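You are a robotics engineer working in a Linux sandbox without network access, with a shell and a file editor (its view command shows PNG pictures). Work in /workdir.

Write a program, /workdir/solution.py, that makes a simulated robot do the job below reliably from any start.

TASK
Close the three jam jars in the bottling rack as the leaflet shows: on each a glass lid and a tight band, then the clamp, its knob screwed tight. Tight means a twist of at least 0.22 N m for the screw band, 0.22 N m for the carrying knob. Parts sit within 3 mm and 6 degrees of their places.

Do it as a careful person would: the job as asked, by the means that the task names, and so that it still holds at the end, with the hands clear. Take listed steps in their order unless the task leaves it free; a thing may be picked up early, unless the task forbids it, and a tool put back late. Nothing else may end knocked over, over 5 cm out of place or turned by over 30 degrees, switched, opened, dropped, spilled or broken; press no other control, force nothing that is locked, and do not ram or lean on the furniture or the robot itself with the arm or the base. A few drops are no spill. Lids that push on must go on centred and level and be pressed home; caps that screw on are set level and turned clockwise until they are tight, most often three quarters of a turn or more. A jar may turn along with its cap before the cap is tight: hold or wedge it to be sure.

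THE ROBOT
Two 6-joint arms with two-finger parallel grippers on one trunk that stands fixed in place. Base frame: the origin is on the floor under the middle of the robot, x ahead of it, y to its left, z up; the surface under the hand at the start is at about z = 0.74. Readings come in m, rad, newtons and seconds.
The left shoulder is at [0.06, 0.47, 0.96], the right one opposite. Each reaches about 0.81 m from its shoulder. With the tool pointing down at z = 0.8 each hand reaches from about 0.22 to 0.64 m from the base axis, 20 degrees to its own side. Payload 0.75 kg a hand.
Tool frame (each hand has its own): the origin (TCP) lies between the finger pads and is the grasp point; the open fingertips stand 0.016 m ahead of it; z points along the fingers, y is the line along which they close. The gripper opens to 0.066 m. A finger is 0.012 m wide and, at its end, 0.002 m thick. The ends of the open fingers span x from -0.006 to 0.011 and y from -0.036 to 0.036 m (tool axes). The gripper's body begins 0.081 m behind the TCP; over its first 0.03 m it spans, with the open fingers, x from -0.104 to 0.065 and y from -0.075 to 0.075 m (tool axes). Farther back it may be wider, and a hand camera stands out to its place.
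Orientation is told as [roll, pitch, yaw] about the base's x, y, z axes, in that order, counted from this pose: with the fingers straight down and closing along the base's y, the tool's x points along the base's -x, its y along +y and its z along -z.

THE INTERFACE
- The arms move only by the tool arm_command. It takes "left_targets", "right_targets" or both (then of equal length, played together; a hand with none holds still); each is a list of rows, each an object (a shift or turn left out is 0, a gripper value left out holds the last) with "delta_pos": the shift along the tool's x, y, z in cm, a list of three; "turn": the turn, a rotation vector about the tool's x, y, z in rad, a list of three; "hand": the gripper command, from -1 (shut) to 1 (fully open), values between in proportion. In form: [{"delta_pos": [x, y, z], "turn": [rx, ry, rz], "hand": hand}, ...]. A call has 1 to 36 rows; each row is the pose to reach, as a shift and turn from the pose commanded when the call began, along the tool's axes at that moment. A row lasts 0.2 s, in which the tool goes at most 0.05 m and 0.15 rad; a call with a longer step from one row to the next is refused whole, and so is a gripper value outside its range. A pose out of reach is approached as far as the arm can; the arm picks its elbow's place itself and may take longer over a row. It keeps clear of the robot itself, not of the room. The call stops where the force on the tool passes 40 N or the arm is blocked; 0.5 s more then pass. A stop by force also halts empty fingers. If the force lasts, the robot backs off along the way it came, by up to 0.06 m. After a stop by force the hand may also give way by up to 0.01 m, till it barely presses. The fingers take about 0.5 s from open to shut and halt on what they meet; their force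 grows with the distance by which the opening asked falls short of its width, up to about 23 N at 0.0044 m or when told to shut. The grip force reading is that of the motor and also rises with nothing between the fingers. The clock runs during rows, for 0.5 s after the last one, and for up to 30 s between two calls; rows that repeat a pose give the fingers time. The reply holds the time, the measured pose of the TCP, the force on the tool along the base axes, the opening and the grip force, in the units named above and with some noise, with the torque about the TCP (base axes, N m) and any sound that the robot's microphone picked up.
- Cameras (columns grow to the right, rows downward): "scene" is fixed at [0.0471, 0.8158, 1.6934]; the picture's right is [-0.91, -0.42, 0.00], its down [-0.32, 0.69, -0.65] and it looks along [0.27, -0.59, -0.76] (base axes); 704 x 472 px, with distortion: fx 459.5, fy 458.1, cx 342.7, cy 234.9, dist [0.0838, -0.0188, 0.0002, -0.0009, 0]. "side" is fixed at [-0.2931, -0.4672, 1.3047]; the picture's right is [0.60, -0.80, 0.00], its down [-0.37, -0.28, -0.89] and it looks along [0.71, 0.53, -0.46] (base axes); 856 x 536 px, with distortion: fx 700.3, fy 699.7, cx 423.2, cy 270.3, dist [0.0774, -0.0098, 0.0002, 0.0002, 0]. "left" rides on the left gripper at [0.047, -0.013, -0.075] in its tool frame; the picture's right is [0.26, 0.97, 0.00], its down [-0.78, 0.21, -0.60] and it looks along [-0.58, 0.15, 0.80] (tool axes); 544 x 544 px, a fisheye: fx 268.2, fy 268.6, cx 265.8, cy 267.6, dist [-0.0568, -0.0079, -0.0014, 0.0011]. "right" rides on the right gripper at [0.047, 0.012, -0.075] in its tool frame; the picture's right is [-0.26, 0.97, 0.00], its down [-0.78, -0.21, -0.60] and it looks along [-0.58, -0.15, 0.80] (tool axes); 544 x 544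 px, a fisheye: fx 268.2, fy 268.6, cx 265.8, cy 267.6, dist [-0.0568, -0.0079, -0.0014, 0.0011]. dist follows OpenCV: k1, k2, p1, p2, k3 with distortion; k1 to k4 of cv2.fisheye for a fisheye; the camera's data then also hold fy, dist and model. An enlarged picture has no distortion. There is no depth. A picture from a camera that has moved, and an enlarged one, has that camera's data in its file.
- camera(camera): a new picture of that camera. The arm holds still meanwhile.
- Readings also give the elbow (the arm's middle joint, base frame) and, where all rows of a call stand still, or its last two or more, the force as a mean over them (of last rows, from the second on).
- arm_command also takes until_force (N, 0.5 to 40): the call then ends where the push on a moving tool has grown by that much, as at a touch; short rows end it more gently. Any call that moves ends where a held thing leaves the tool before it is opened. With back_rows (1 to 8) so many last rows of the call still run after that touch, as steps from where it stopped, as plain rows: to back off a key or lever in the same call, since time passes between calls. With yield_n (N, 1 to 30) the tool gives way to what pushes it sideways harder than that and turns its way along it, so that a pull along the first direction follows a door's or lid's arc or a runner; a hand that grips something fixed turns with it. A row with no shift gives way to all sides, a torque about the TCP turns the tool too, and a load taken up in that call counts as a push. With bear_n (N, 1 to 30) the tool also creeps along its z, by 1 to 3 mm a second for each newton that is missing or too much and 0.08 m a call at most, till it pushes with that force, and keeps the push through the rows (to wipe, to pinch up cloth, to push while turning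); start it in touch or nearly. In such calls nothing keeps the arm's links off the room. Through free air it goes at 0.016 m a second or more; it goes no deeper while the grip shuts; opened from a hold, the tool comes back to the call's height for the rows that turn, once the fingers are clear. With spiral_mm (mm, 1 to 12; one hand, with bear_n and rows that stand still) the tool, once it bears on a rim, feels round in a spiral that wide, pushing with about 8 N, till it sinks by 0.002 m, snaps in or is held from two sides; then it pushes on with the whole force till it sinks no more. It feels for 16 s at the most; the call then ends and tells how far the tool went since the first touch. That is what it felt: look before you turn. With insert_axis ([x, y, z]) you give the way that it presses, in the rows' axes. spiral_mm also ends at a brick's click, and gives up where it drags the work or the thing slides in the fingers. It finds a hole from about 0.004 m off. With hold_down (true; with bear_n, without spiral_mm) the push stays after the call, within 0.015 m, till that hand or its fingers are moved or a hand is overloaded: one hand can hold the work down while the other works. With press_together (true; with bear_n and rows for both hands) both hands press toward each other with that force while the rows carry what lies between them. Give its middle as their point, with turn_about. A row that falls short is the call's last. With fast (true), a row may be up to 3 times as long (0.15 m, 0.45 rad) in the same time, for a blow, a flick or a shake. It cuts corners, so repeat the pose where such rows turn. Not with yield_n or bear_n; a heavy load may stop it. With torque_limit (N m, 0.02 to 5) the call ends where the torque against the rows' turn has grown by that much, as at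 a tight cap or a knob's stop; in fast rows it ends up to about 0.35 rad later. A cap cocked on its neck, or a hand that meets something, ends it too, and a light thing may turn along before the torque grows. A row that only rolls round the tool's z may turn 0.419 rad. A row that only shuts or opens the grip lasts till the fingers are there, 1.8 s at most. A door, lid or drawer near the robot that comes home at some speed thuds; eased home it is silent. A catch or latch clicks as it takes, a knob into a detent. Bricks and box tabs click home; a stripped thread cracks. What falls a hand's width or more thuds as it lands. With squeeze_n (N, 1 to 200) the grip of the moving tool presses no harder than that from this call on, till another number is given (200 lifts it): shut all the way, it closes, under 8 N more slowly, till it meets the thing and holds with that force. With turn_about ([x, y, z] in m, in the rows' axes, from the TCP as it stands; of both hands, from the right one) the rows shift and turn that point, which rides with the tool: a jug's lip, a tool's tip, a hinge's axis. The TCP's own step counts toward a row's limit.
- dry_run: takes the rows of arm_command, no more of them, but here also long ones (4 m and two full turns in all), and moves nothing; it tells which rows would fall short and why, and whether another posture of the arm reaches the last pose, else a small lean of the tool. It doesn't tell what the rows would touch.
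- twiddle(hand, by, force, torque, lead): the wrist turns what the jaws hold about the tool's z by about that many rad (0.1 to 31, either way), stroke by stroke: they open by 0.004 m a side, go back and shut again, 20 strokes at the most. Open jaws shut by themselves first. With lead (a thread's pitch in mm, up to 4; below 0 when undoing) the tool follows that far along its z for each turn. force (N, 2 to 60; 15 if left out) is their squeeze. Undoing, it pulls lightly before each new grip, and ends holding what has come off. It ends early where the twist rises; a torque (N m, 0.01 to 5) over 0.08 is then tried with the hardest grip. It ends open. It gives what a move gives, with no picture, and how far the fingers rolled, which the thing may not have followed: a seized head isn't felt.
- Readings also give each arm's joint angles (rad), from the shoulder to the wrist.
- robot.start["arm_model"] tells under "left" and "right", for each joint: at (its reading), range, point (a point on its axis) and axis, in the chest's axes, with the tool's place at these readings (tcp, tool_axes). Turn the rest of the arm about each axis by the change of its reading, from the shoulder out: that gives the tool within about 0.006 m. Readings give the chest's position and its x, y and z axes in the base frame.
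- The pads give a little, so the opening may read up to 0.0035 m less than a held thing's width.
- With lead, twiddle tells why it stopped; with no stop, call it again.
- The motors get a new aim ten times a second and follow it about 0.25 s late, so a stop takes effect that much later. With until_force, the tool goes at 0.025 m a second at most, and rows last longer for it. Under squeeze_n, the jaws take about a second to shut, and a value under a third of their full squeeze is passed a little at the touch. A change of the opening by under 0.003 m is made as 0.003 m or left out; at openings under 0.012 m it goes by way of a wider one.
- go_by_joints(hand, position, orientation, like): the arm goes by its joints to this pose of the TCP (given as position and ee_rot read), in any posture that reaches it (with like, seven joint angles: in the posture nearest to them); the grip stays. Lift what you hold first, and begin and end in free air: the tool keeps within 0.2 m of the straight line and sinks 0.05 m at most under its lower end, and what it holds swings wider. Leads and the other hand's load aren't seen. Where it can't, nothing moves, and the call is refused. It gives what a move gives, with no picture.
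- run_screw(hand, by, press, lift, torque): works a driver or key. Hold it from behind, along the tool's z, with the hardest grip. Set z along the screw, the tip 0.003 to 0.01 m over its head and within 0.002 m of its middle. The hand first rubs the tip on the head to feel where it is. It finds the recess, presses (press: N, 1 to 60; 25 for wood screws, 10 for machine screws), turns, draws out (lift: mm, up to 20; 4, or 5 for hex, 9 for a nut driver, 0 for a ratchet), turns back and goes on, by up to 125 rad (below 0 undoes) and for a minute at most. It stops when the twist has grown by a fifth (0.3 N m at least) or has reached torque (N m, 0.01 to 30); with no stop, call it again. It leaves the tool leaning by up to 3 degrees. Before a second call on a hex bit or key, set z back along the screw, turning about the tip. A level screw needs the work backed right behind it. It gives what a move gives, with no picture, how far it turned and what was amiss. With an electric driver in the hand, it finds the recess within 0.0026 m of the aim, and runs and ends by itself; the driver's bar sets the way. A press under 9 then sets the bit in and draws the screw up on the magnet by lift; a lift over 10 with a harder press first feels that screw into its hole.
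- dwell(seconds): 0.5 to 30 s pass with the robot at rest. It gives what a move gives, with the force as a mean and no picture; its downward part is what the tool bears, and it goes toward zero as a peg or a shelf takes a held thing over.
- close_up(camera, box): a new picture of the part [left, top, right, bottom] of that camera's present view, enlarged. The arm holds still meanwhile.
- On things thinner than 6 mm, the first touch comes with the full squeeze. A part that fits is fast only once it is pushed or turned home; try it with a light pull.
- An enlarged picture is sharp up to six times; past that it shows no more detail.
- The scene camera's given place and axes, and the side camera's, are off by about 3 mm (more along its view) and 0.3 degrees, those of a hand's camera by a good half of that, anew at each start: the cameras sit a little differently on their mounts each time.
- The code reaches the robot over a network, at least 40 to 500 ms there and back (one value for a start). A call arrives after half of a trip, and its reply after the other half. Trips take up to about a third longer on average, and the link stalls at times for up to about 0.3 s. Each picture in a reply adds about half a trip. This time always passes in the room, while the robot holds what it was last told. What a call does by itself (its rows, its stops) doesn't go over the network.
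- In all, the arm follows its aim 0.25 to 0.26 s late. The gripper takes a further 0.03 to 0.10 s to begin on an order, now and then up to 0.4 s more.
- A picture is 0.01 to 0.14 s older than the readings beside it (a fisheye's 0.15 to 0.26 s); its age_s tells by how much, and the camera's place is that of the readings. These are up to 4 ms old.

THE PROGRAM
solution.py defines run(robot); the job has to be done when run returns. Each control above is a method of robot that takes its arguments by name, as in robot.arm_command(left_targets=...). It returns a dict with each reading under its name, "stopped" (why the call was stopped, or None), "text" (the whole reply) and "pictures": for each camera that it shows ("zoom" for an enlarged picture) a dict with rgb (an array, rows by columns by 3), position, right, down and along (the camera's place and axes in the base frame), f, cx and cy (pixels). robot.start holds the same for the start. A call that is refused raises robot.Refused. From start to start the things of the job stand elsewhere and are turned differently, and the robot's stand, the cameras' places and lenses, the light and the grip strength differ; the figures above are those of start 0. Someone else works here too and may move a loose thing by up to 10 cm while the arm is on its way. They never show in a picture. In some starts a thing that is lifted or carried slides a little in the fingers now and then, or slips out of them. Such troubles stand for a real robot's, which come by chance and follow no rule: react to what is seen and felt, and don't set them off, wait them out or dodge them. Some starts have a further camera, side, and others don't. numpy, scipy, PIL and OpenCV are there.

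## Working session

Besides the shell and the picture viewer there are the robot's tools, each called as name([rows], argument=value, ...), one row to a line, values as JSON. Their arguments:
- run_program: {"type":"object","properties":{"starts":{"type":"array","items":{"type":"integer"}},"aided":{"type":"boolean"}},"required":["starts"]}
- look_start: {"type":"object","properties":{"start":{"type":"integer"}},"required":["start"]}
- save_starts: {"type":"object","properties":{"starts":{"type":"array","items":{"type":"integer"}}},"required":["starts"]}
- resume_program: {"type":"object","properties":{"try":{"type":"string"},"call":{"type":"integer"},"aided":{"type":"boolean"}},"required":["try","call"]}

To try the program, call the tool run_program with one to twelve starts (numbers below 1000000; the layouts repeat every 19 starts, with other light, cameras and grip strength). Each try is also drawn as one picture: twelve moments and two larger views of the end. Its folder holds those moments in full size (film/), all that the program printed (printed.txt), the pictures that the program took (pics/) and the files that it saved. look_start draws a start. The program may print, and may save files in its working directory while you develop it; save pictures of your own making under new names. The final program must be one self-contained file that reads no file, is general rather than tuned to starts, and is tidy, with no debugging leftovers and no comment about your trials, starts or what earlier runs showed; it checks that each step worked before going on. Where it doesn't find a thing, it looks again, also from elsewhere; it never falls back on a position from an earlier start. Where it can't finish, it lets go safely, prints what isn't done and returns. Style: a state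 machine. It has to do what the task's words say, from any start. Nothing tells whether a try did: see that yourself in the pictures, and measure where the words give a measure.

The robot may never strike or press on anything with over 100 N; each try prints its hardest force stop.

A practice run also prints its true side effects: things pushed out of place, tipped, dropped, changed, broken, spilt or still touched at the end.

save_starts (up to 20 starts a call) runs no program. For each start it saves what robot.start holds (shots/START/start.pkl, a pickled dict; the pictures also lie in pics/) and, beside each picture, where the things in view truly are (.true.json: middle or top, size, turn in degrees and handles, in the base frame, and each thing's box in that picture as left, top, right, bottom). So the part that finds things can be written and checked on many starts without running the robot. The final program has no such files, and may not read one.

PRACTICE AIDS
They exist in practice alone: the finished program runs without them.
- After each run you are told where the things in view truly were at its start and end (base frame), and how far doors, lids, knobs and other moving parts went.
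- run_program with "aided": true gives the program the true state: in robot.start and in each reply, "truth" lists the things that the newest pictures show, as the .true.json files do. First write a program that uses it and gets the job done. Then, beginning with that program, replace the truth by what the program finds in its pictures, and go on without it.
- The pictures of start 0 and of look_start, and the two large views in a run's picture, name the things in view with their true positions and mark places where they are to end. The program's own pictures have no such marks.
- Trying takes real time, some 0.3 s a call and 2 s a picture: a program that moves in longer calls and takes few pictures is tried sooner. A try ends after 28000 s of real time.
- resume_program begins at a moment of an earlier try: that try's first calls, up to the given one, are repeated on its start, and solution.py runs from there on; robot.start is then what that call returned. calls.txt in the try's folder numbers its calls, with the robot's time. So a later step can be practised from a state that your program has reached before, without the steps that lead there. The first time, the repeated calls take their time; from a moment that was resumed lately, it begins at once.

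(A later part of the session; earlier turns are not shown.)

```bash
cd /workdir; ls runs/002_start0 runs/002_start0/*/; head -c 3500 runs/002_start0/printed.txt; cat runs/002_start0/calls.txt
```

```text
runs/002_start0:
calls.txt
film
film.png
pics
printed.txt
solution.py
z_band.png
z_clamp.png
z_jar.png
z_jar_s.png
z_knob.png
z_leaf.png
z_leaf1.png
z_leaf2.png
z_leaf3.png
z_leaf4.png
z_lid.png
z_rack.png
z_rack_s.png

runs/002_start0/film/:
00_0s.png
01_0s.png
02_0s.png
03_5s.png
04_5s.png
05_5s.png
06_5s.png
07_5s.png
08_5s.png
09_9s.png
10_9s.png
11_9s.png

runs/002_start0/pics/:
000_left.json
000_left.png
000_right.json
000_right.png
000_scene.json
000_scene.png
000_side.json
000_side.png
002_zoom.json
002_zoom.png
003_zoom.json
003_zoom.png
004_zoom.json
004_zoom.png
005_zoom.json
005_zoom.png
006_zoom.json
006_zoom.png
007_zoom.json
007_zoom.png
008_zoom.json
008_zoom.png
010_zoom.json
010_zoom.png
011_zoom.json
011_zoom.png
012_zoom.json
012_zoom.png
013_zoom.json
013_zoom.png
014_zoom.json
014_zoom.png
015_zoom.json
015_zoom.png
['Refused', 'start']
clock: 2.3
left_position: [0.3366, 0.7072, 1.0572]
left_ee_rot: [-0.021, 0.028, 0.0]
left_contact_force: [0.8, 2.2, 2.3]
left_moment: [-0.15, 0.08, 0.0]
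left_gripper_width: 0.066
left_grasp_force: 0.1
left_joint angles: [-0.707, 0.04, 0.0, 1.532, -0.002, 1.604, -0.707]
left_elbow: [0.1141, 0.517, 1.2571]
right_position: [0.32, -0.4781, 1.082]
right_ee_rot: [0.003, 0.012, 0.003]
right_contact_force: [11.8, 0.2, 6.0]
right_moment: [-0.05, -0.27, -0.06]
right_gripper_width: 0.066
right_grasp_force: 0.0
right_joint angles: [-0.031, -0.316, 0.0, 1.827, 0.003, 1.644, -0.037]
right_elbow: [0.023, -0.469, 1.2638]
right joints allow a turn about the tool's z of: [2.967, -2.967]
chest position: [0.0, -0.0001, 0.96]
chest axes: [[1.0, 0.0, 0.0], [0.0, 1.0, 0.0], [0.0, 0.0, 1.0]]
dict_keys(['stopped', 'text', 'clock', 'left_position', 'left_ee_rot', 'left_contact_force', 'left_moment', 'left_gripper_width', 'left_grasp_force', 'left_joint angles', 'left_elbow', 'right_position', 'right_ee_rot', 'right_contact_force', 'right_moment', 'right_gripper_width', 'right_grasp_force', 'right_joint angles', 'right_elbow', "right joints allow a turn about the tool's z of", 'chest position', 'chest axes', 'truth', 'pictures']) dict_keys([])
leaf 2.45 times; it has an f, cx and cy of its own {'position': array([-0.2931, -0.4672,  1.3047]), 'right': array([ 0.6016, -0.7988,  0.    ]), 'down': array([-0.3666, -0.2761, -0.8885]), 'along': array([ 0.7097,  0.5345, -0.4589]), 'f': 1715.0, 'cx': -93.6, 'cy': 439.4, 'age_s': 0.123} (537, 856, 3)
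leaf1 5.12 times; it has an f, cx and cy of its own {'position': array([-0.2931, -0.4672,  1.3047]), 'right': array([ 0.6016, -0.7988,  0.    ]), 'down': array([-0.3666, -0.2761, -0.8885]), 'along': array([ 0.7097,  0.5345, -0.4589]), 'f': 3587.0, 'cx': -343.4, 'cy': 893.7, 'age_s': 0.118} (537, 856, 3)
leaf2 4.90 times; it has an f, cx and cy of its own {'position': array([-0.2931, -0.4672,  1.3047]), 'right': array([ 0.6016, -0.7988,  0.    ]), 'down': array([-0.3666, -0.2761, -0.8885]), 'along': array([ 0.7097,  0.5345, -0.4589]), 'f': 3432.4, 'cx': -919.3, 'cy': 802.6, 'age_s': 0.123} (537, 856, 3)
leaf3 4.67 times; it has an f, cx and cy of its own {'position': array([-0.2931, -0.4672,  1.3047]), 'right': array([ 0.6016, -0.7988,  0.    ]), 'down': array([-0.3666, -0.2761, -0.8885]), 'along': array([ 0.7097,  0.5345, -0.4589]), 'f': 3272.2, 'cx': -276.1, 'cy': 491.3, 'age_s': 0.131} (537, 856, 3)
leaf4 4.90 times; it has an f, cx and cy of its own {'position': array([-0.2931, -0.4672,  1.3047]), 'right': array([ 0.6016, -0.7988,  0.    ]), 'down': array([-0.3666, -0.2761, -0.8885]), 'along': array([ 0.7097,  0.5345, -0.4589]), 'f': 3432.4, 'cx': -790.9, 'cy': 391.5, 'age_s': 0.136} (537, 856, 3)
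rack 4.13 times; it has an f, cx and cy of its own {'position': array([-0.2931, -0.4672,  1.3047]), 'right': array([ 0.6016, -0.7988,  0.    ]), 'down': array([-0.3666, -0.2761, -0.8885]), 'along': array([ 0.7097,  0.5345, -0.4589]), 'f': 2891.6, 'cx': 153.1, 'cy': 145.9, 'age_s': 0.121} (537, 856, 3)
jar 7.16 times; it has an f, cx and cy of its own {'position': array([-0.2931, -0.4672,  1.3047]), 'right': array([ 0.6016, -0.7988,  0.    ]), 'down': array([-0.3666, -0.2761, -0.8885]), 'along': array([ 0.7097,  0.5345, -0.4589]), 'f': 5014.9, 'cx': 1129.1, 'cy': 37.7, 'age_s': 0.108} (537, 856, 3)
band 5.99 times; it has an f, cx and cy of its own {'position': array([-0.2931, -0.4672,  1.3047]), 'right': array1 2.3 s arm_command
2 2.4 s close_up
3 2.8 s close_up
4 3.2 s close_up
5 3.6 s close_up
6 4.1 s close_up
7 4.5 s close_up
8 5.1 s close_up
9 5.6 s close_up
10 6.3 s close_up
11 6.8 s close_up
12 7.5 s close_up
13 8.0 s close_up
14 8.5 s close_up
```

View /workdir/runs/002_start0/z_leaf.png

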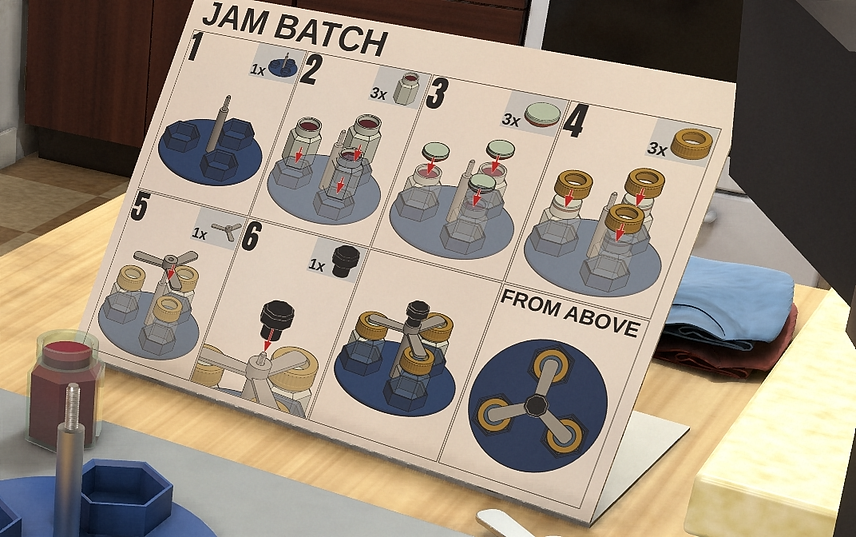

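```bash
cd /workdir; mkdir -p tmp; cat > mont.py <<'EOF'
import sys
from PIL import Image
def mont(files,out,cols=2,w=None):
    ims=[Image.open(f).convert('RGB') for f in files]
    if w: ims=[i.resize((w,int(i.height*w/i.width)),Image.LANCZOS) for i in ims]
    W=max(i.width for i in ims);H=max(i.height for i in ims)
    rows=(len(ims)+cols-1)//cols
    o=Image.new('RGB',(W*cols,H*rows))
    for k,i in enumerate(ims): o.paste(i,((k%cols)*W,(k//cols)*H))
    o.save(out)
if __name__=='__main__':
    mont(sys.argv[4:],sys.argv[1],int(sys.argv[2]),int(sys.argv[3]) or None)
EOF
cd runs/002_start0; python3 ../../mont.py ../../tmp/a.png 2 700 z_leaf1.png z_leaf2.png z_leaf3.png z_leaf4.png;  python3 ../../mont.py ../../tmp/b.png 2 700 z_rack.png z_jar.png z_band.png z_clamp.png z_knob.png z_lid.png
```

```text
(no output)
```

View /workdir/tmp/a.png

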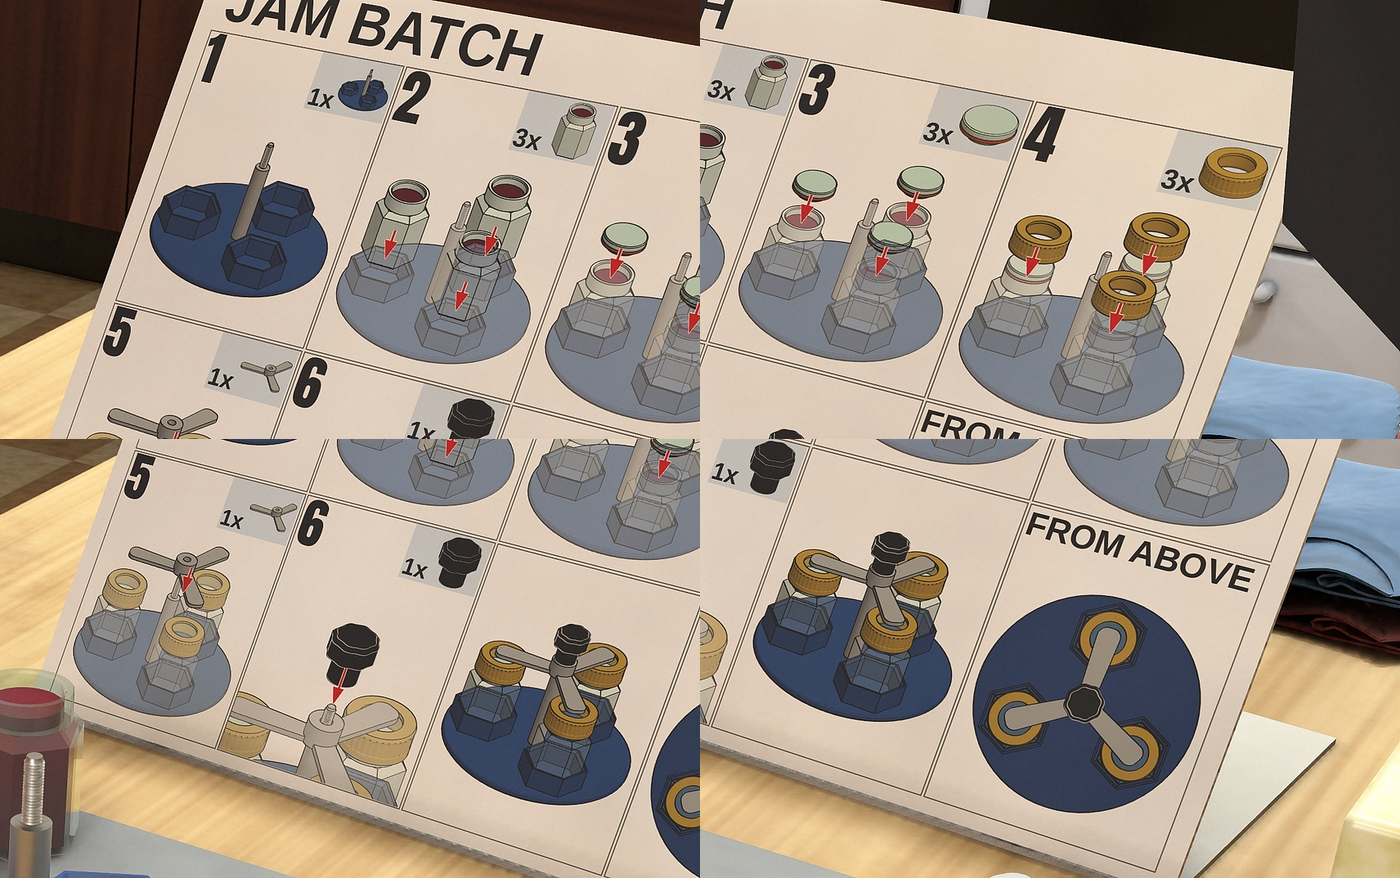

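View /workdir/tmp/b.png

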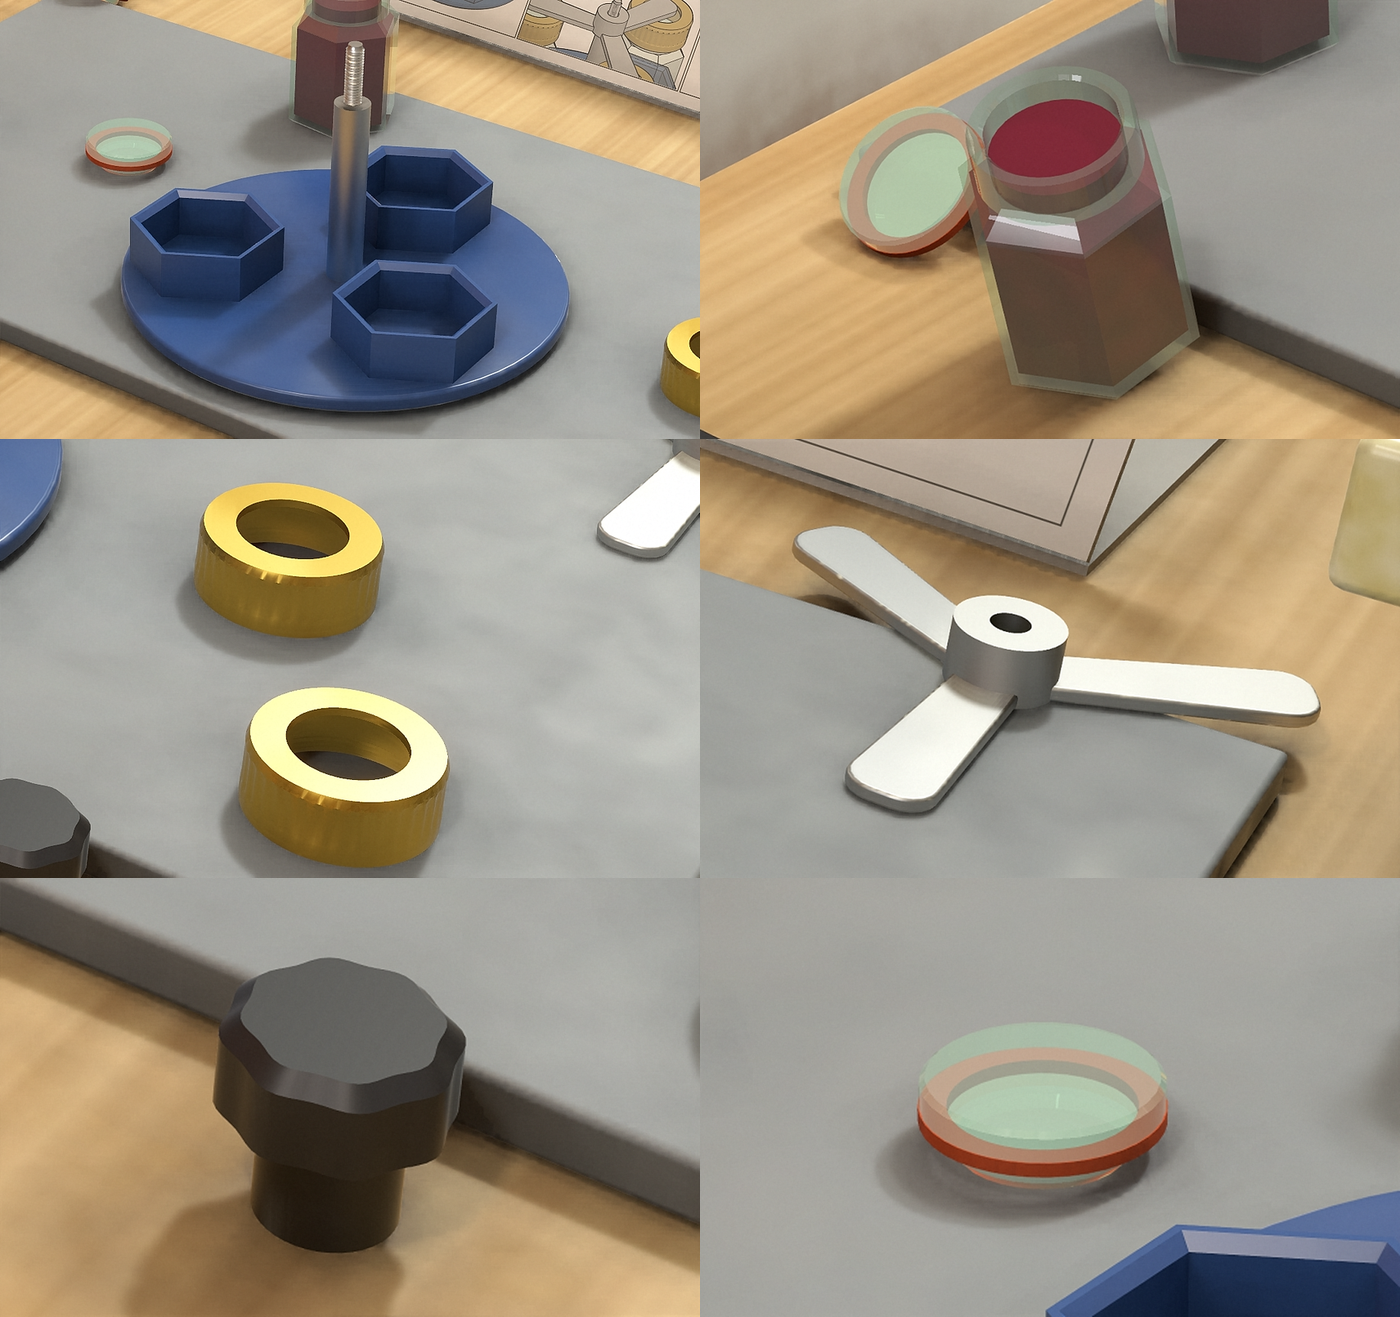

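```bash
cd /workdir; python3 mont.py tmp/a.png 3 600 $(for s in 1 2 3 4 5 6 7 8 9; do echo shots/$s/pics/000_scene.png; done); python3 mont.py tmp/b.png 3 600 $(for s in 10 11 12 13 14 15 16 17 18; do echo shots/$s/pics/000_scene.png; done)
```

```text
(no output)
```

View /workdir/tmp/a.png

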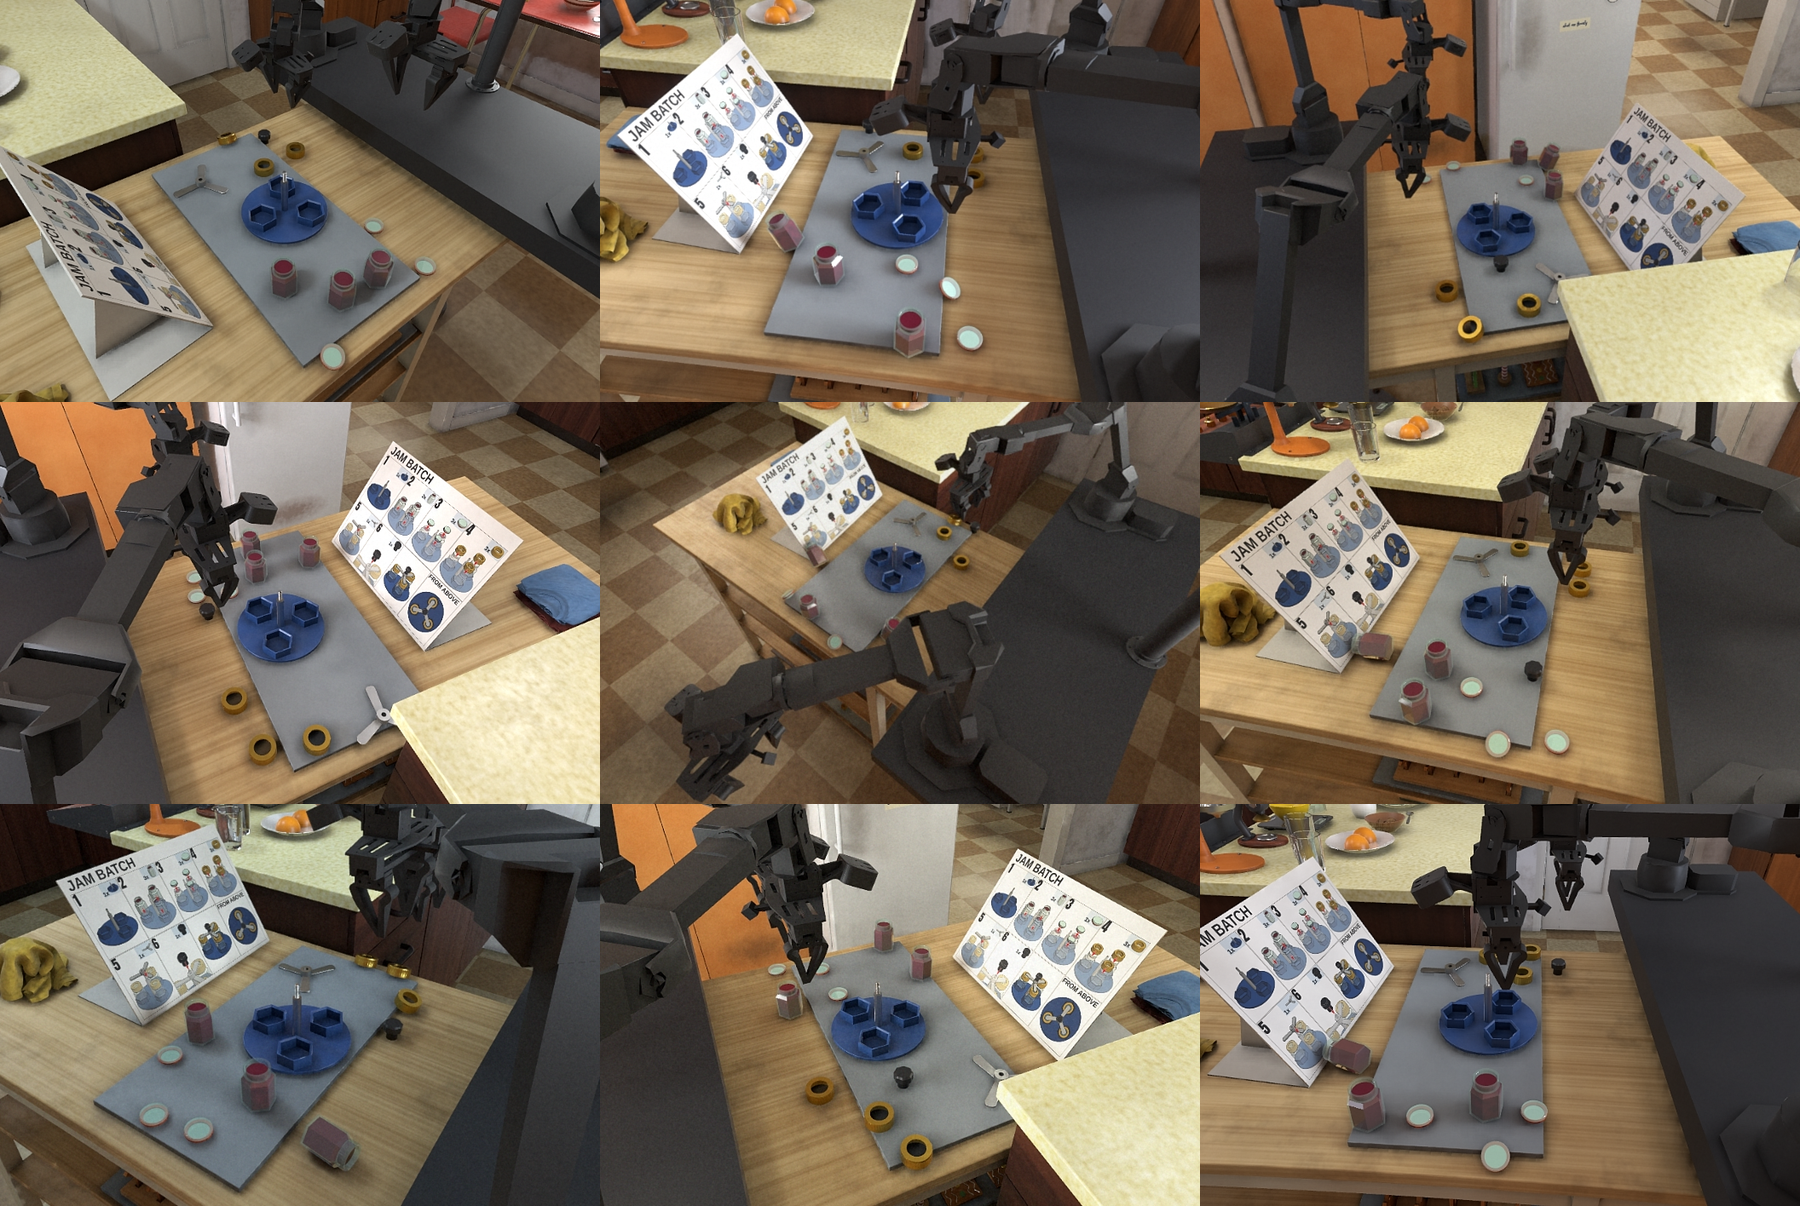

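View /workdir/tmp/b.png

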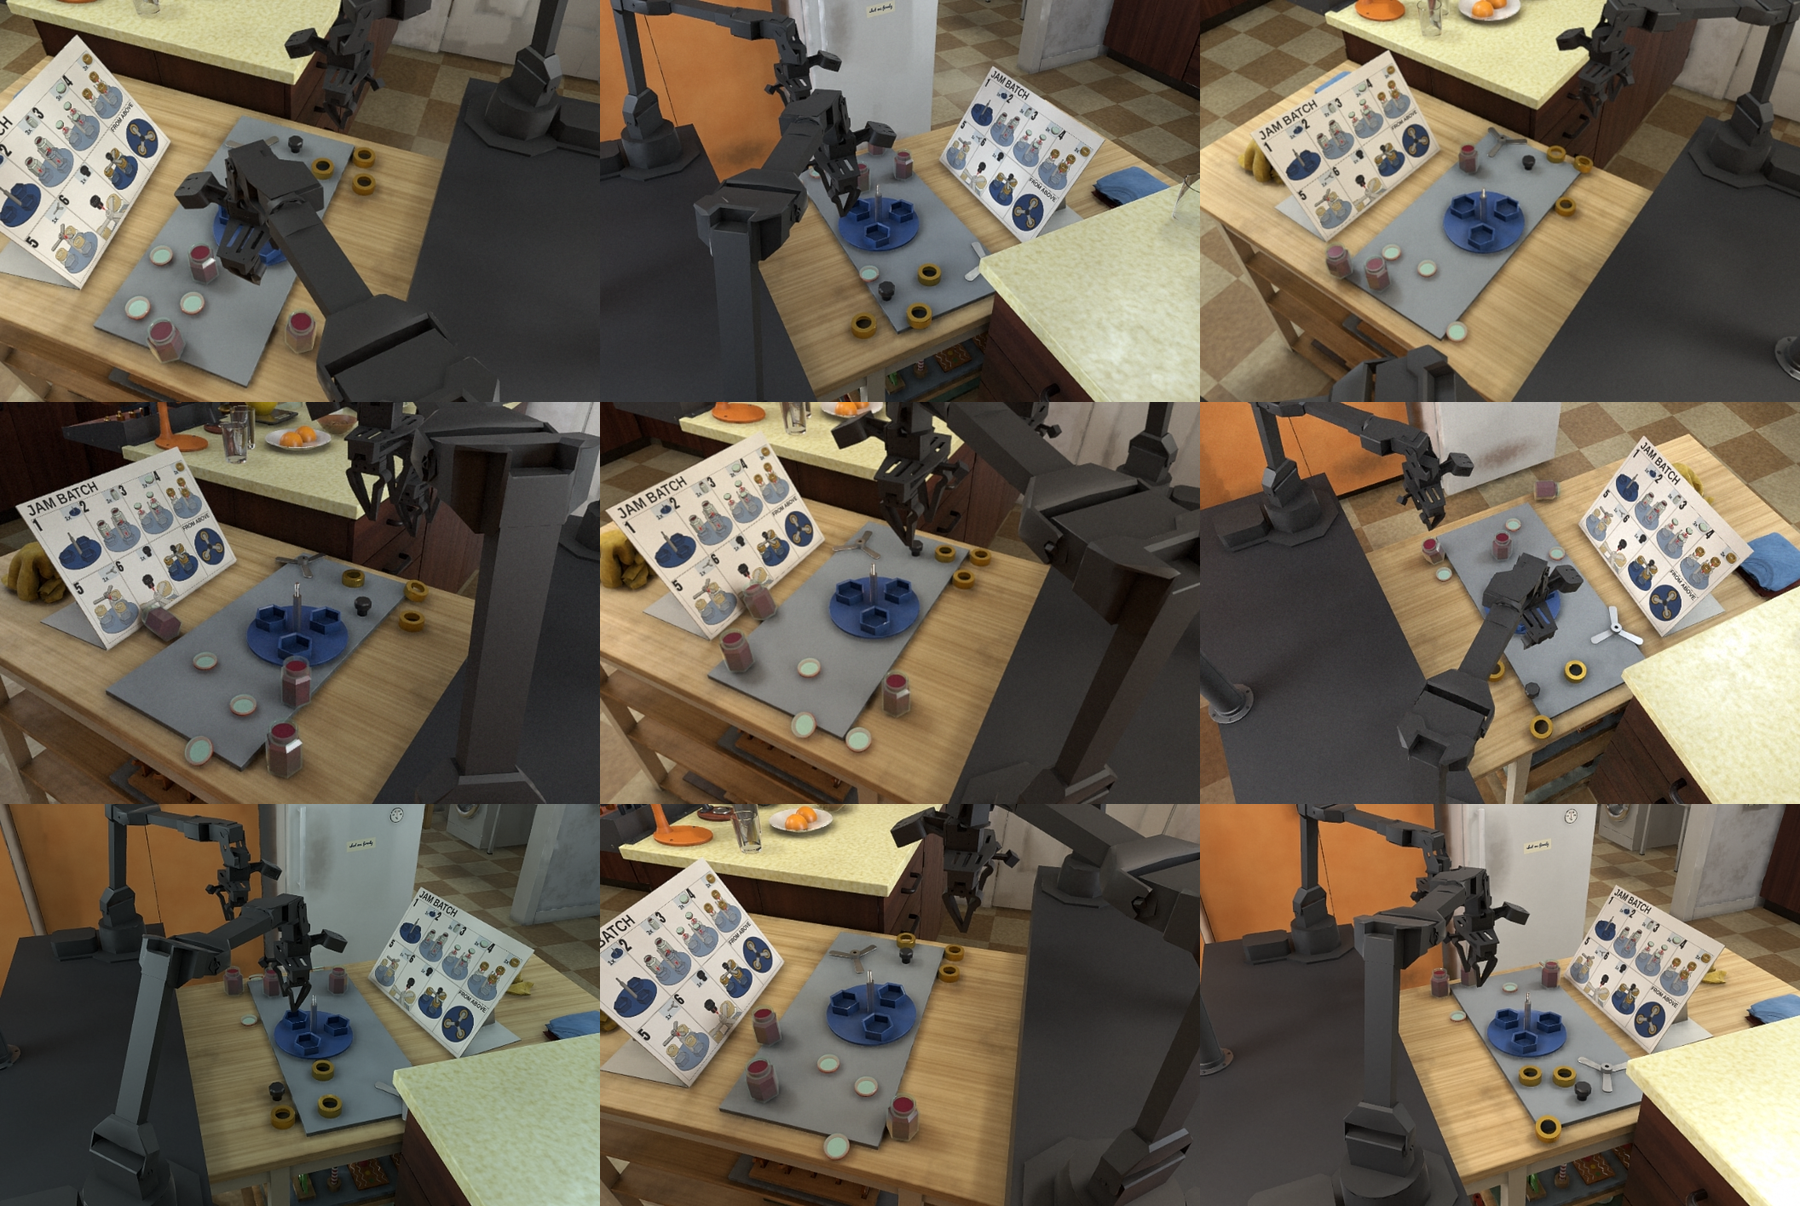

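```bash
cd /workdir; cat > t.py <<'EOF'
import pickle, numpy as np
from scipy.spatial.transform import Rotation as Ro
np.set_printoptions(precision=4,suppress=True,linewidth=150)
for s in (0,1,7):
  d=pickle.load(open(f'shots/{s}/start.pkl','rb'))
  for h in ('left','right'):
    m=d['arm_model'][h]
    T=np.eye(4); P=[];A=[]
    for a,p,q in zip(m['axis'],m['point'],m['at']):
        a=np.array(a);p=np.array(p)
        P.append(T[:3,:3]@p+T[:3,3]);A.append(T[:3,:3]@a)
        if np.linalg.norm(a)>0:
            R=Ro.from_rotvec(-q*a/np.linalg.norm(a)).as_matrix();X=np.eye(4);X[:3,:3]=R;X[:3,3]=p-R@p;T=T@X
    print(s,h); 
    if s==0: print(np.c_[P,A])
    print(T[:3,:3]@m['tcp']+T[:3,3], (T[:3,:3]@np.array(m['tool_axes']).T).ravel())
EOF
python3 t.py
```

```text
0 left
[[ 0.06    0.47   -0.0481  0.      0.     -1.    ]
 [ 0.06    0.47    0.      0.0001  1.      0.    ]
 [ 0.06    0.47    0.      0.      0.      0.    ]
 [ 0.1195  0.47    0.3     0.0001  1.      0.    ]
 [ 0.1195  0.47    0.5     0.0001 -0.     -1.    ]
 [ 0.1194  0.47    0.5999  0.0001  1.     -0.    ]
 [ 0.1194  0.47    0.7047  0.0002  0.     -1.    ]]
[0.1193 0.47   0.7996] [ 1.      0.0009 -0.001  -0.0009  1.     -0.      0.001   0.      1.    ]
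0 right
[[ 0.06   -0.47   -0.0481  0.      0.      1.    ]
 [ 0.06   -0.47   -0.      0.0001  1.      0.    ]
 [ 0.06   -0.47    0.      0.      0.      0.    ]
 [ 0.1195 -0.47    0.3     0.0001  1.      0.    ]
 [ 0.1195 -0.47    0.5     0.     -0.      0.9999]
 [ 0.1195 -0.4701  0.6     0.      1.     -0.0001]
 [ 0.1195 -0.47    0.7047  0.      0.      1.    ]]
[ 0.1195 -0.4701  0.7997] [ 1.     -0.0009 -0.0008  0.0009  1.      0.      0.0008 -0.0001  1.    ]
1 left
[0.1195 0.47   0.7998] [ 1.      0.0008 -0.0007 -0.0008  1.     -0.0001  0.0007  0.0001  1.    ]
1 right
[ 0.1194 -0.4699  0.7998] [ 1.     -0.0009 -0.0009  0.0009  1.      0.0001  0.0009 -0.0001  1.    ]
7 left
[0.1196 0.4701 0.7997] [ 1.      0.0007 -0.0007 -0.0007  1.     -0.      0.0007  0.      1.    ]
7 right
[ 0.1194 -0.4699  0.7997] [ 1.     -0.0008 -0.0008  0.0008  1.      0.      0.0008 -0.      1.    ]
```

save_starts(starts=[19,20,24,25,1005,5006,77777,999999])

```text
shots/19: start.pkl, pics/000_scene.true.json, pics/000_right.true.json, pics/000_left.true.json, pics/000_side.true.json
shots/20: start.pkl, pics/000_scene.true.json, pics/000_right.true.json, pics/000_left.true.json, pics/000_side.true.json
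shots/24: start.pkl, pics/000_scene.true.json, pics/000_right.true.json, pics/000_left.true.json, pics/000_side.true.json
shots/25: start.pkl, pics/000_scene.true.json, pics/000_right.true.json, pics/000_left.true.json, pics/000_side.true.json
shots/1005: start.pkl, pics/000_scene.true.json, pics/000_right.true.json, pics/000_left.true.json, pics/000_side.true.json
shots/5006: start.pkl, pics/000_scene.true.json, pics/000_right.true.json, pics/000_left.true.json, pics/000_side.true.json
shots/77777: start.pkl, pics/000_scene.true.json, pics/000_right.true.json, pics/000_left.true.json, pics/000_side.true.json
shots/999999: start.pkl, pics/000_scene.true.json, pics/000_right.true.json, pics/000_left.true.json, pics/000_side.true.json
```

```bash
cd /workdir; python3 -c "
import pickle, numpy as np, json, glob
def get(s):
    d=pickle.load(open(f'shots/{s}/start.pkl','rb'))
    th={}
    for f in glob.glob(f'shots/{s}/pics/*.true.json'):
        for t in json.load(open(f))['things']:
            th[(t['name'],tuple(t['centre']))]=t
    return d,th
for s in [19, 20, 24, 25, 1005, 5006, 77777, 999999]:
    d,th=get(s); d0,th0=get(s%19)
    print('==',s,s%19, list(d['pictures']), d['left_position'],d0['left_position'], 'diff',set(th)-set(th0))
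    for c in ('scene','left'):
        p=d['pictures'][c]; print('  ',c,p['position'],d0['pictures'][c]['position'],p['f'],p['cx'],p['cy'],p['dist'],p['rgb'].shape)
"; python3 mont.py tmp/a.png 3 0 $(for s in 2 6 9 13 16 24; do echo shots/$s/pics/000_left.png; done)
```

```text
== 19 0 ['scene', 'right', 'left', 'side'] [0.3294, 0.1308, 1.0388] [0.337, 0.7069, 1.0574] diff set()
   scene [0.1935 1.0039 1.6539] [0.0471 0.8158 1.6934] 632.8 342.7 234.9 [ 0.0838 -0.0188  0.0002 -0.0009  0.    ] (472, 704, 3)
   left [0.2826 0.1178 1.1154] [0.2921 0.6961 1.1356] 268.2 265.8 267.6 [-0.0568 -0.0079 -0.0014  0.0011] (544, 544, 3)
== 20 1 ['scene', 'right', 'left', 'side'] [0.3228, 0.7203, 1.0088] [0.3219, 0.149, 1.0676] diff set()
   scene [ 0.2396 -0.6523  1.4622] [0.8922 0.5485 1.4562] 521.0 342.7 234.9 [ 0.0838 -0.0188  0.0002 -0.0009  0.    ] (472, 704, 3)
   left [0.2781 0.7094 1.0874] [0.2754 0.1359 1.1444] 268.2 265.8 267.6 [-0.0568 -0.0079 -0.0014  0.0011] (544, 544, 3)
== 24 5 ['scene', 'right', 'left', 'side'] [0.3755, 0.2545, 1.0763] [0.2854, 0.7548, 1.0183] diff set()
   scene [0.1091 0.7784 1.3634] [0.0051 0.7414 1.6692] 529.8 342.7 234.9 [ 0.0838 -0.0188  0.0002 -0.0009  0.    ] (472, 704, 3)
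   left [0.3291 0.2416 1.1533] [0.2397 0.7444 1.0965] 268.2 265.8 267.6 [-0.0568 -0.0079 -0.0014  0.0011] (544, 544, 3)
== 25 6 ['scene', 'right', 'left', 'side'] [0.3349, 0.2513, 1.0732] [0.3681, 0.1995, 1.0319] diff {('glass lid', (0.442, 0.368, 0.754))}
   scene [0.3059 0.7601 1.3799] [0.372  0.7489 1.4212] 510.1 342.7 234.9 [ 0.0838 -0.0188  0.0002 -0.0009  0.    ] (472, 704, 3)
   left [0.2885 0.2385 1.1497] [0.3218 0.1864 1.1084] 268.2 265.8 267.6 [-0.0568 -0.0079 -0.0014  0.0011] (544, 544, 3)
== 1005 17 ['scene', 'right', 'left', 'side'] [0.384, 0.2901, 1.0429] [0.3063, 0.1787, 1.0839] diff set()
   scene [ 0.3009 -0.3823  1.6302] [0.2524 0.7998 1.4288] 481.4 342.7 234.9 [ 0.0838 -0.0188  0.0002 -0.0009  0.    ] (472, 704, 3)
   left [0.3376 0.2773 1.12  ] [0.2596 0.1654 1.1605] 268.2 265.8 267.6 [-0.0568 -0.0079 -0.0014  0.0011] (544, 544, 3)
== 5006 9 ['scene', 'right', 'left', 'side'] [0.4585, 0.329, 1.0138] [0.4568, 0.2995, 1.0093] diff {('plum jam jar', (0.745, 0.226, 0.765))}
   scene [0.2024 0.5668 1.6243] [0.4277 0.8751 1.3493] 508.7 342.7 234.9 [ 0.0838 -0.0188  0.0002 -0.0009  0.    ] (472, 704, 3)
   left [0.4122 0.3159 1.0906] [0.4106 0.2866 1.0862] 268.2 265.8 267.6 [-0.0568 -0.0079 -0.0014  0.0011] (544, 544, 3)
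== 77777 10 ['scene', 'right', 'left', 'side'] [0.3462, 0.075, 1.0271] [0.3923, 0.1447, 0.9685] diff set()
   scene [ 0.4269 -0.7475  1.4585] [0.2082 0.5142 1.5856] 510.7 342.7 234.9 [ 0.0838 -0.0188  0.0002 -0.0009  0.    ] (472, 704, 3)
   left [0.3    0.0618 1.1044] [0.346  0.1316 1.0454] 268.2 265.8 267.6 [-0.0568 -0.0079 -0.0014  0.0011] (544, 544, 3)
== 999999 10 ['scene', 'right', 'left', 'side'] [0.3365, 0.1111, 1.0435] [0.3923, 0.1447, 0.9685] diff set()
   scene [ 0.2543 -1.0071  1.6725] [0.2082 0.5142 1.5856] 632.8 342.7 234.9 [ 0.0838 -0.0188  0.0002 -0.0009  0.    ] (472, 704, 3)
   left [0.2901 0.0976 1.1203] [0.346  0.1316 1.0454] 268.2 265.8 267.6 [-0.0568 -0.0079 -0.0014  0.0011] (544, 544, 3)
```

View /workdir/tmp/a.png

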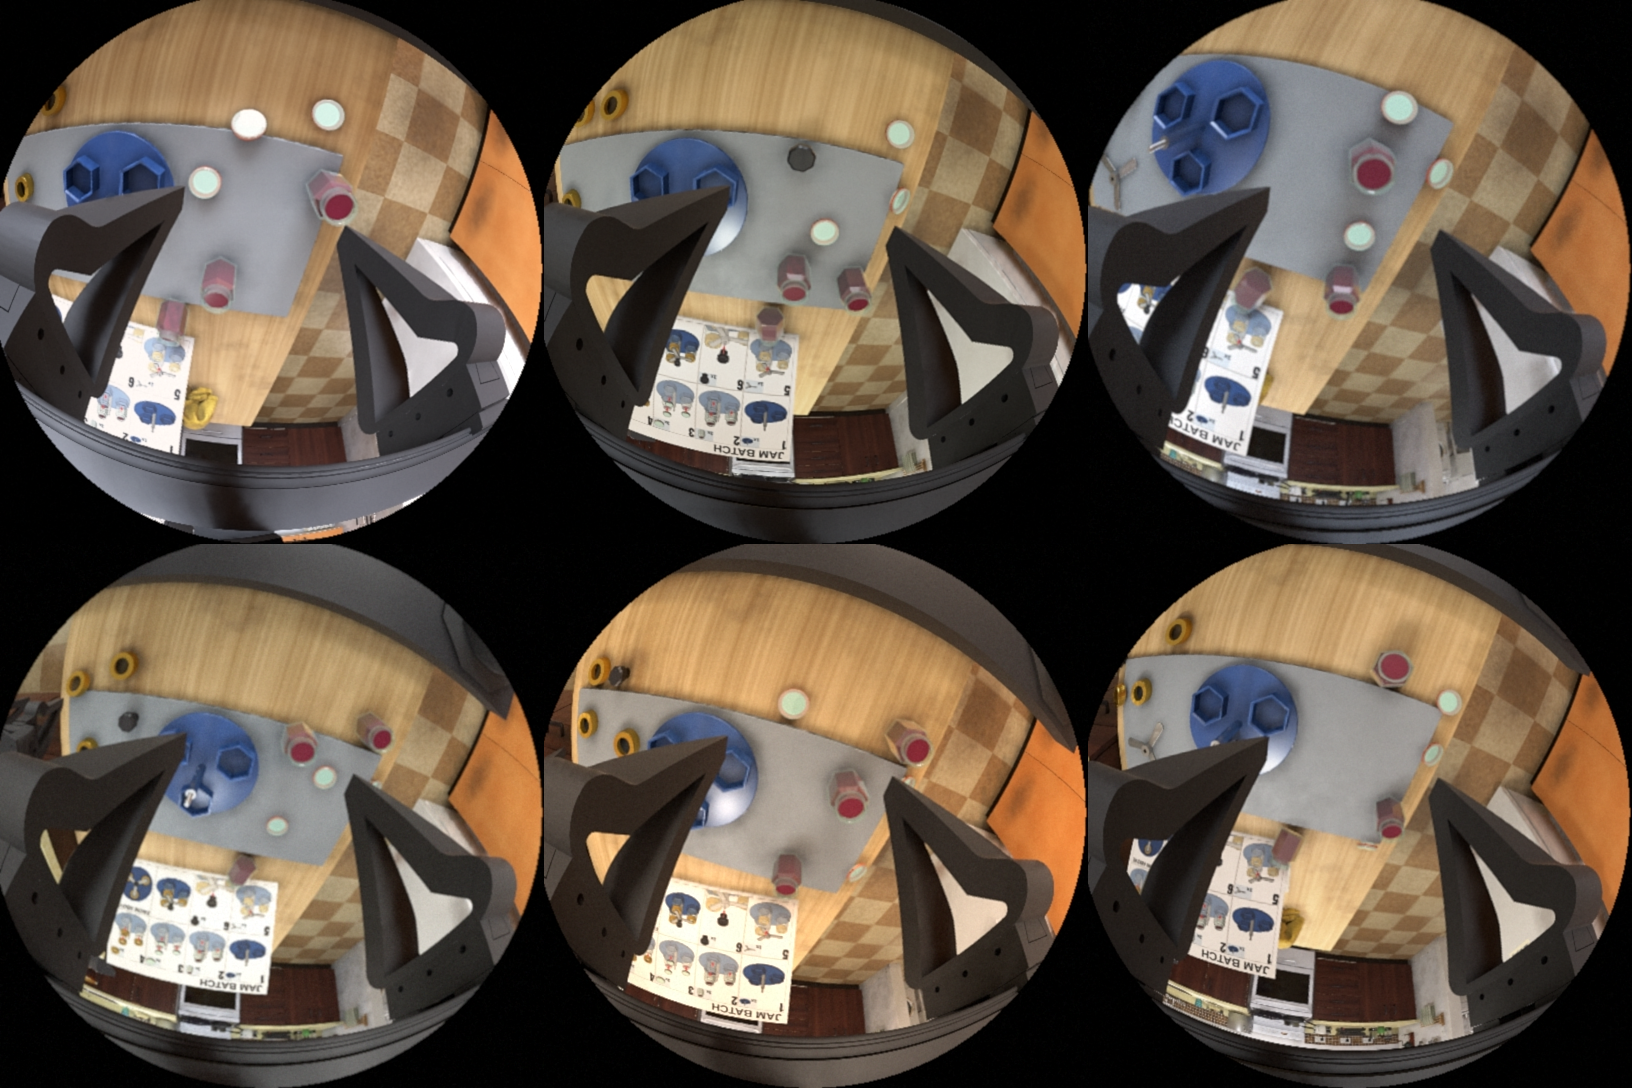

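```bash
mkdir -p /workdir/dev; cd /workdir; cat > dev/base.py <<'EOF'
import numpy as np, pickle, time
from scipy.spatial.transform import Rotation
np.set_printoptions(precision=4,suppress=True,linewidth=170)
DOWN = np.diag([-1.0, 1.0, -1.0])
def rot(v): return Rotation.from_rotvec(v).as_matrix()
def rotvec(R): return Rotation.from_matrix(R).as_rotvec()
def pose(R=None,p=(0,0,0)):
    T=np.eye(4); T[:3,3]=p
    if R is not None: T[:3,:3]=R
    return T
def inv(T): return pose(T[:3,:3].T,-T[:3,:3].T@T[:3,3])
def rpy(a): return Rotation.from_euler('xyz',a).as_matrix()@DOWN
def torpy(R): return Rotation.from_matrix(R@DOWN).as_euler('xyz')
IDX=[0,1,3,4,5,6]
class Kin:
    def __init__(s,start,h):
        m=start['arm_model'][h]
        s.at=np.array(m['at'])[IDX]; s.ax=np.array(m['axis'])[IDX]; s.ax/=np.linalg.norm(s.ax,axis=1)[:,None]
        s.pt=np.array(m['point'])[IDX]+[0,0,0.96]; s.rng=np.array(m['range'])[IDX]
        u,_,v=np.linalg.svd(np.array(m['tool_axes']).T)
        s.T0=pose(u@v,np.array(m['tcp'])+[0,0,0.96])
    def fk(s,q,jac=False):
        T=np.eye(4);A=[];P=[]
        for a,p,d in zip(s.ax,s.pt,np.array(q)-s.at):
            A.append(T[:3,:3]@a);P.append(T[:3,:3]@p+T[:3,3])
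            R=rot(a*d);T=T@pose(R,p-R@p)
        T=T@s.T0
        if jac:
            A=np.array(A);P=np.array(P)
            return T,np.r_[np.cross(A,T[:3,3]-P).T,A.T],A,P
        return T
    def ik(s,T,q):
        q=np.array(q,float)
        for i in range(60):
            X,J,_,_=s.fk(q,True)
            e=np.r_[T[:3,3]-X[:3,3],rotvec(T[:3,:3]@X[:3,:3].T)]
            if np.abs(e).max()<1e-6: break
            d=np.linalg.solve(J.T@J+1e-6*np.eye(6),J.T@e); q+=d*min(1,0.3/np.abs(d).max())
        return q
class Rec:
    def __init__(s,robot):
        s.r=robot; s.start=robot.start; s.Refused=robot.Refused; s.f=open('log.pkl','wb'); pickle.dump(('start',{},robot.start),s.f)
    def note(s,name,**k):
        pickle.dump((name,k,None),s.f); s.f.flush()
    def __getattr__(s,n):
        def call(**k):
            r=getattr(s.r,n)(**k); pickle.dump((n,k,r),s.f); s.f.flush(); return r
        return call
def load(fn):
    out=[]
    with open(fn,'rb') as f:
        while True:
            try: out.append(pickle.load(f))
            except Exception: return out
class Arm:
    def __init__(s,robot,h):
        s.r=robot;s.h=h;s.k=Kin(robot.start,h);s.read(robot.start);s.cmd=s.T.copy()
    def read(s,r):
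        h=s.h;s.last=r
        s.T=pose(rpy(r[h+'_ee_rot']),r[h+'_position']);s.q=np.array(r[h+'_joint angles'])[IDX]
        s.F=np.array(r[h+'_contact_force']);s.M=np.array(r[h+'_moment']);s.w=r[h+'_gripper_width']
    def row(s,T):
        D=inv(s.cmd)@T
        return {'delta_pos':(D[:3,3]*100).tolist(),'turn':rotvec(D[:3,:3]).tolist()}
    def path(s,Ts,hand=None,**k):
        rows=[s.row(T) for T in Ts]
        if hand is not None:
            for r in rows: r['hand']=hand
        r=s.r.arm_command(**{s.h+'_targets':rows},**k); s.cmd=Ts[-1].copy(); s.read(r)
        s.r.note('cmd',h=s.h,T=s.cmd)
        if r['stopped']: print('STOP',r['stopped'])
        return r
    def line(s,A,B,step=0.035,astep=0.12):
        v=rotvec(A[:3,:3].T@B[:3,:3]);d=B[:3,3]-A[:3,3]
        n=int(max(1,np.ceil(np.linalg.norm(d)/step),np.ceil(np.linalg.norm(v)/astep)))
        return [pose(A[:3,:3]@rot(v*i/n),A[:3,3]+d*i/n) for i in range(1,n+1)]
    def go(s,T,hold=0,step=0.035,astep=0.12,**k):
        Ts=s.line(s.cmd,T,step,astep)+[T]*hold
        for i in range(0,len(Ts),36): r=s.path(Ts[i:i+36],**k)
        return r
EOF
cat > solution.py <<'EOF'
import sys; sys.path.insert(0,'/workdir/dev')
from base import *
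def run(robot):
    robot=Rec(robot)
    L=Arm(robot,'left');R=Arm(robot,'right')
    rng=np.random.default_rng(0)
    rack=[t for t in robot.start['truth'] if t['name']=='bottling rack'] if isinstance(robot.start['truth'],list) else None
    print(robot.start['truth'])
    c=np.array([0.495,0.0,0])
    R.go(pose(rpy([0,0,0]),[0.32,-0.4,1.1]))
    for A,sg in ((L,1),(R,-1)):
        A.go(pose(rpy([0,0,0]),[0.36,0.15*sg,1.05]))
        for i in range(26):
            t=time.time()
            while True:
                p=np.array([rng.uniform(0.35,0.6),sg*rng.uniform(-0.03,0.3),rng.uniform(0.93,1.05)])
                az=np.arctan2(c[1]-p[1],c[0]-p[0]+0.15)
                T=pose(rpy([rng.normal()*0.15,rng.uniform(-0.5,0.1),az+rng.normal()*0.4]),p)
                w=p-T[:3,2]*0.2
                if np.linalg.norm(w-[0.06,0.47*sg,0.96])<0.59: break
            r=A.go(T,hold=2); t1=time.time()
            r2=robot.camera(camera=A.h)
            print(A.h,i,(A.T[:3,3]-p)*1000,A.q-A.k.ik(T,A.q),A.F,'%.1f %.1f'%(t1-t,time.time()-t1))
        print(r2['text'],r2.keys())
        A.go(pose(rpy([0,0,0]),[0.32,0.4*sg,1.1]))
EOF
```

```text
(no output)
```

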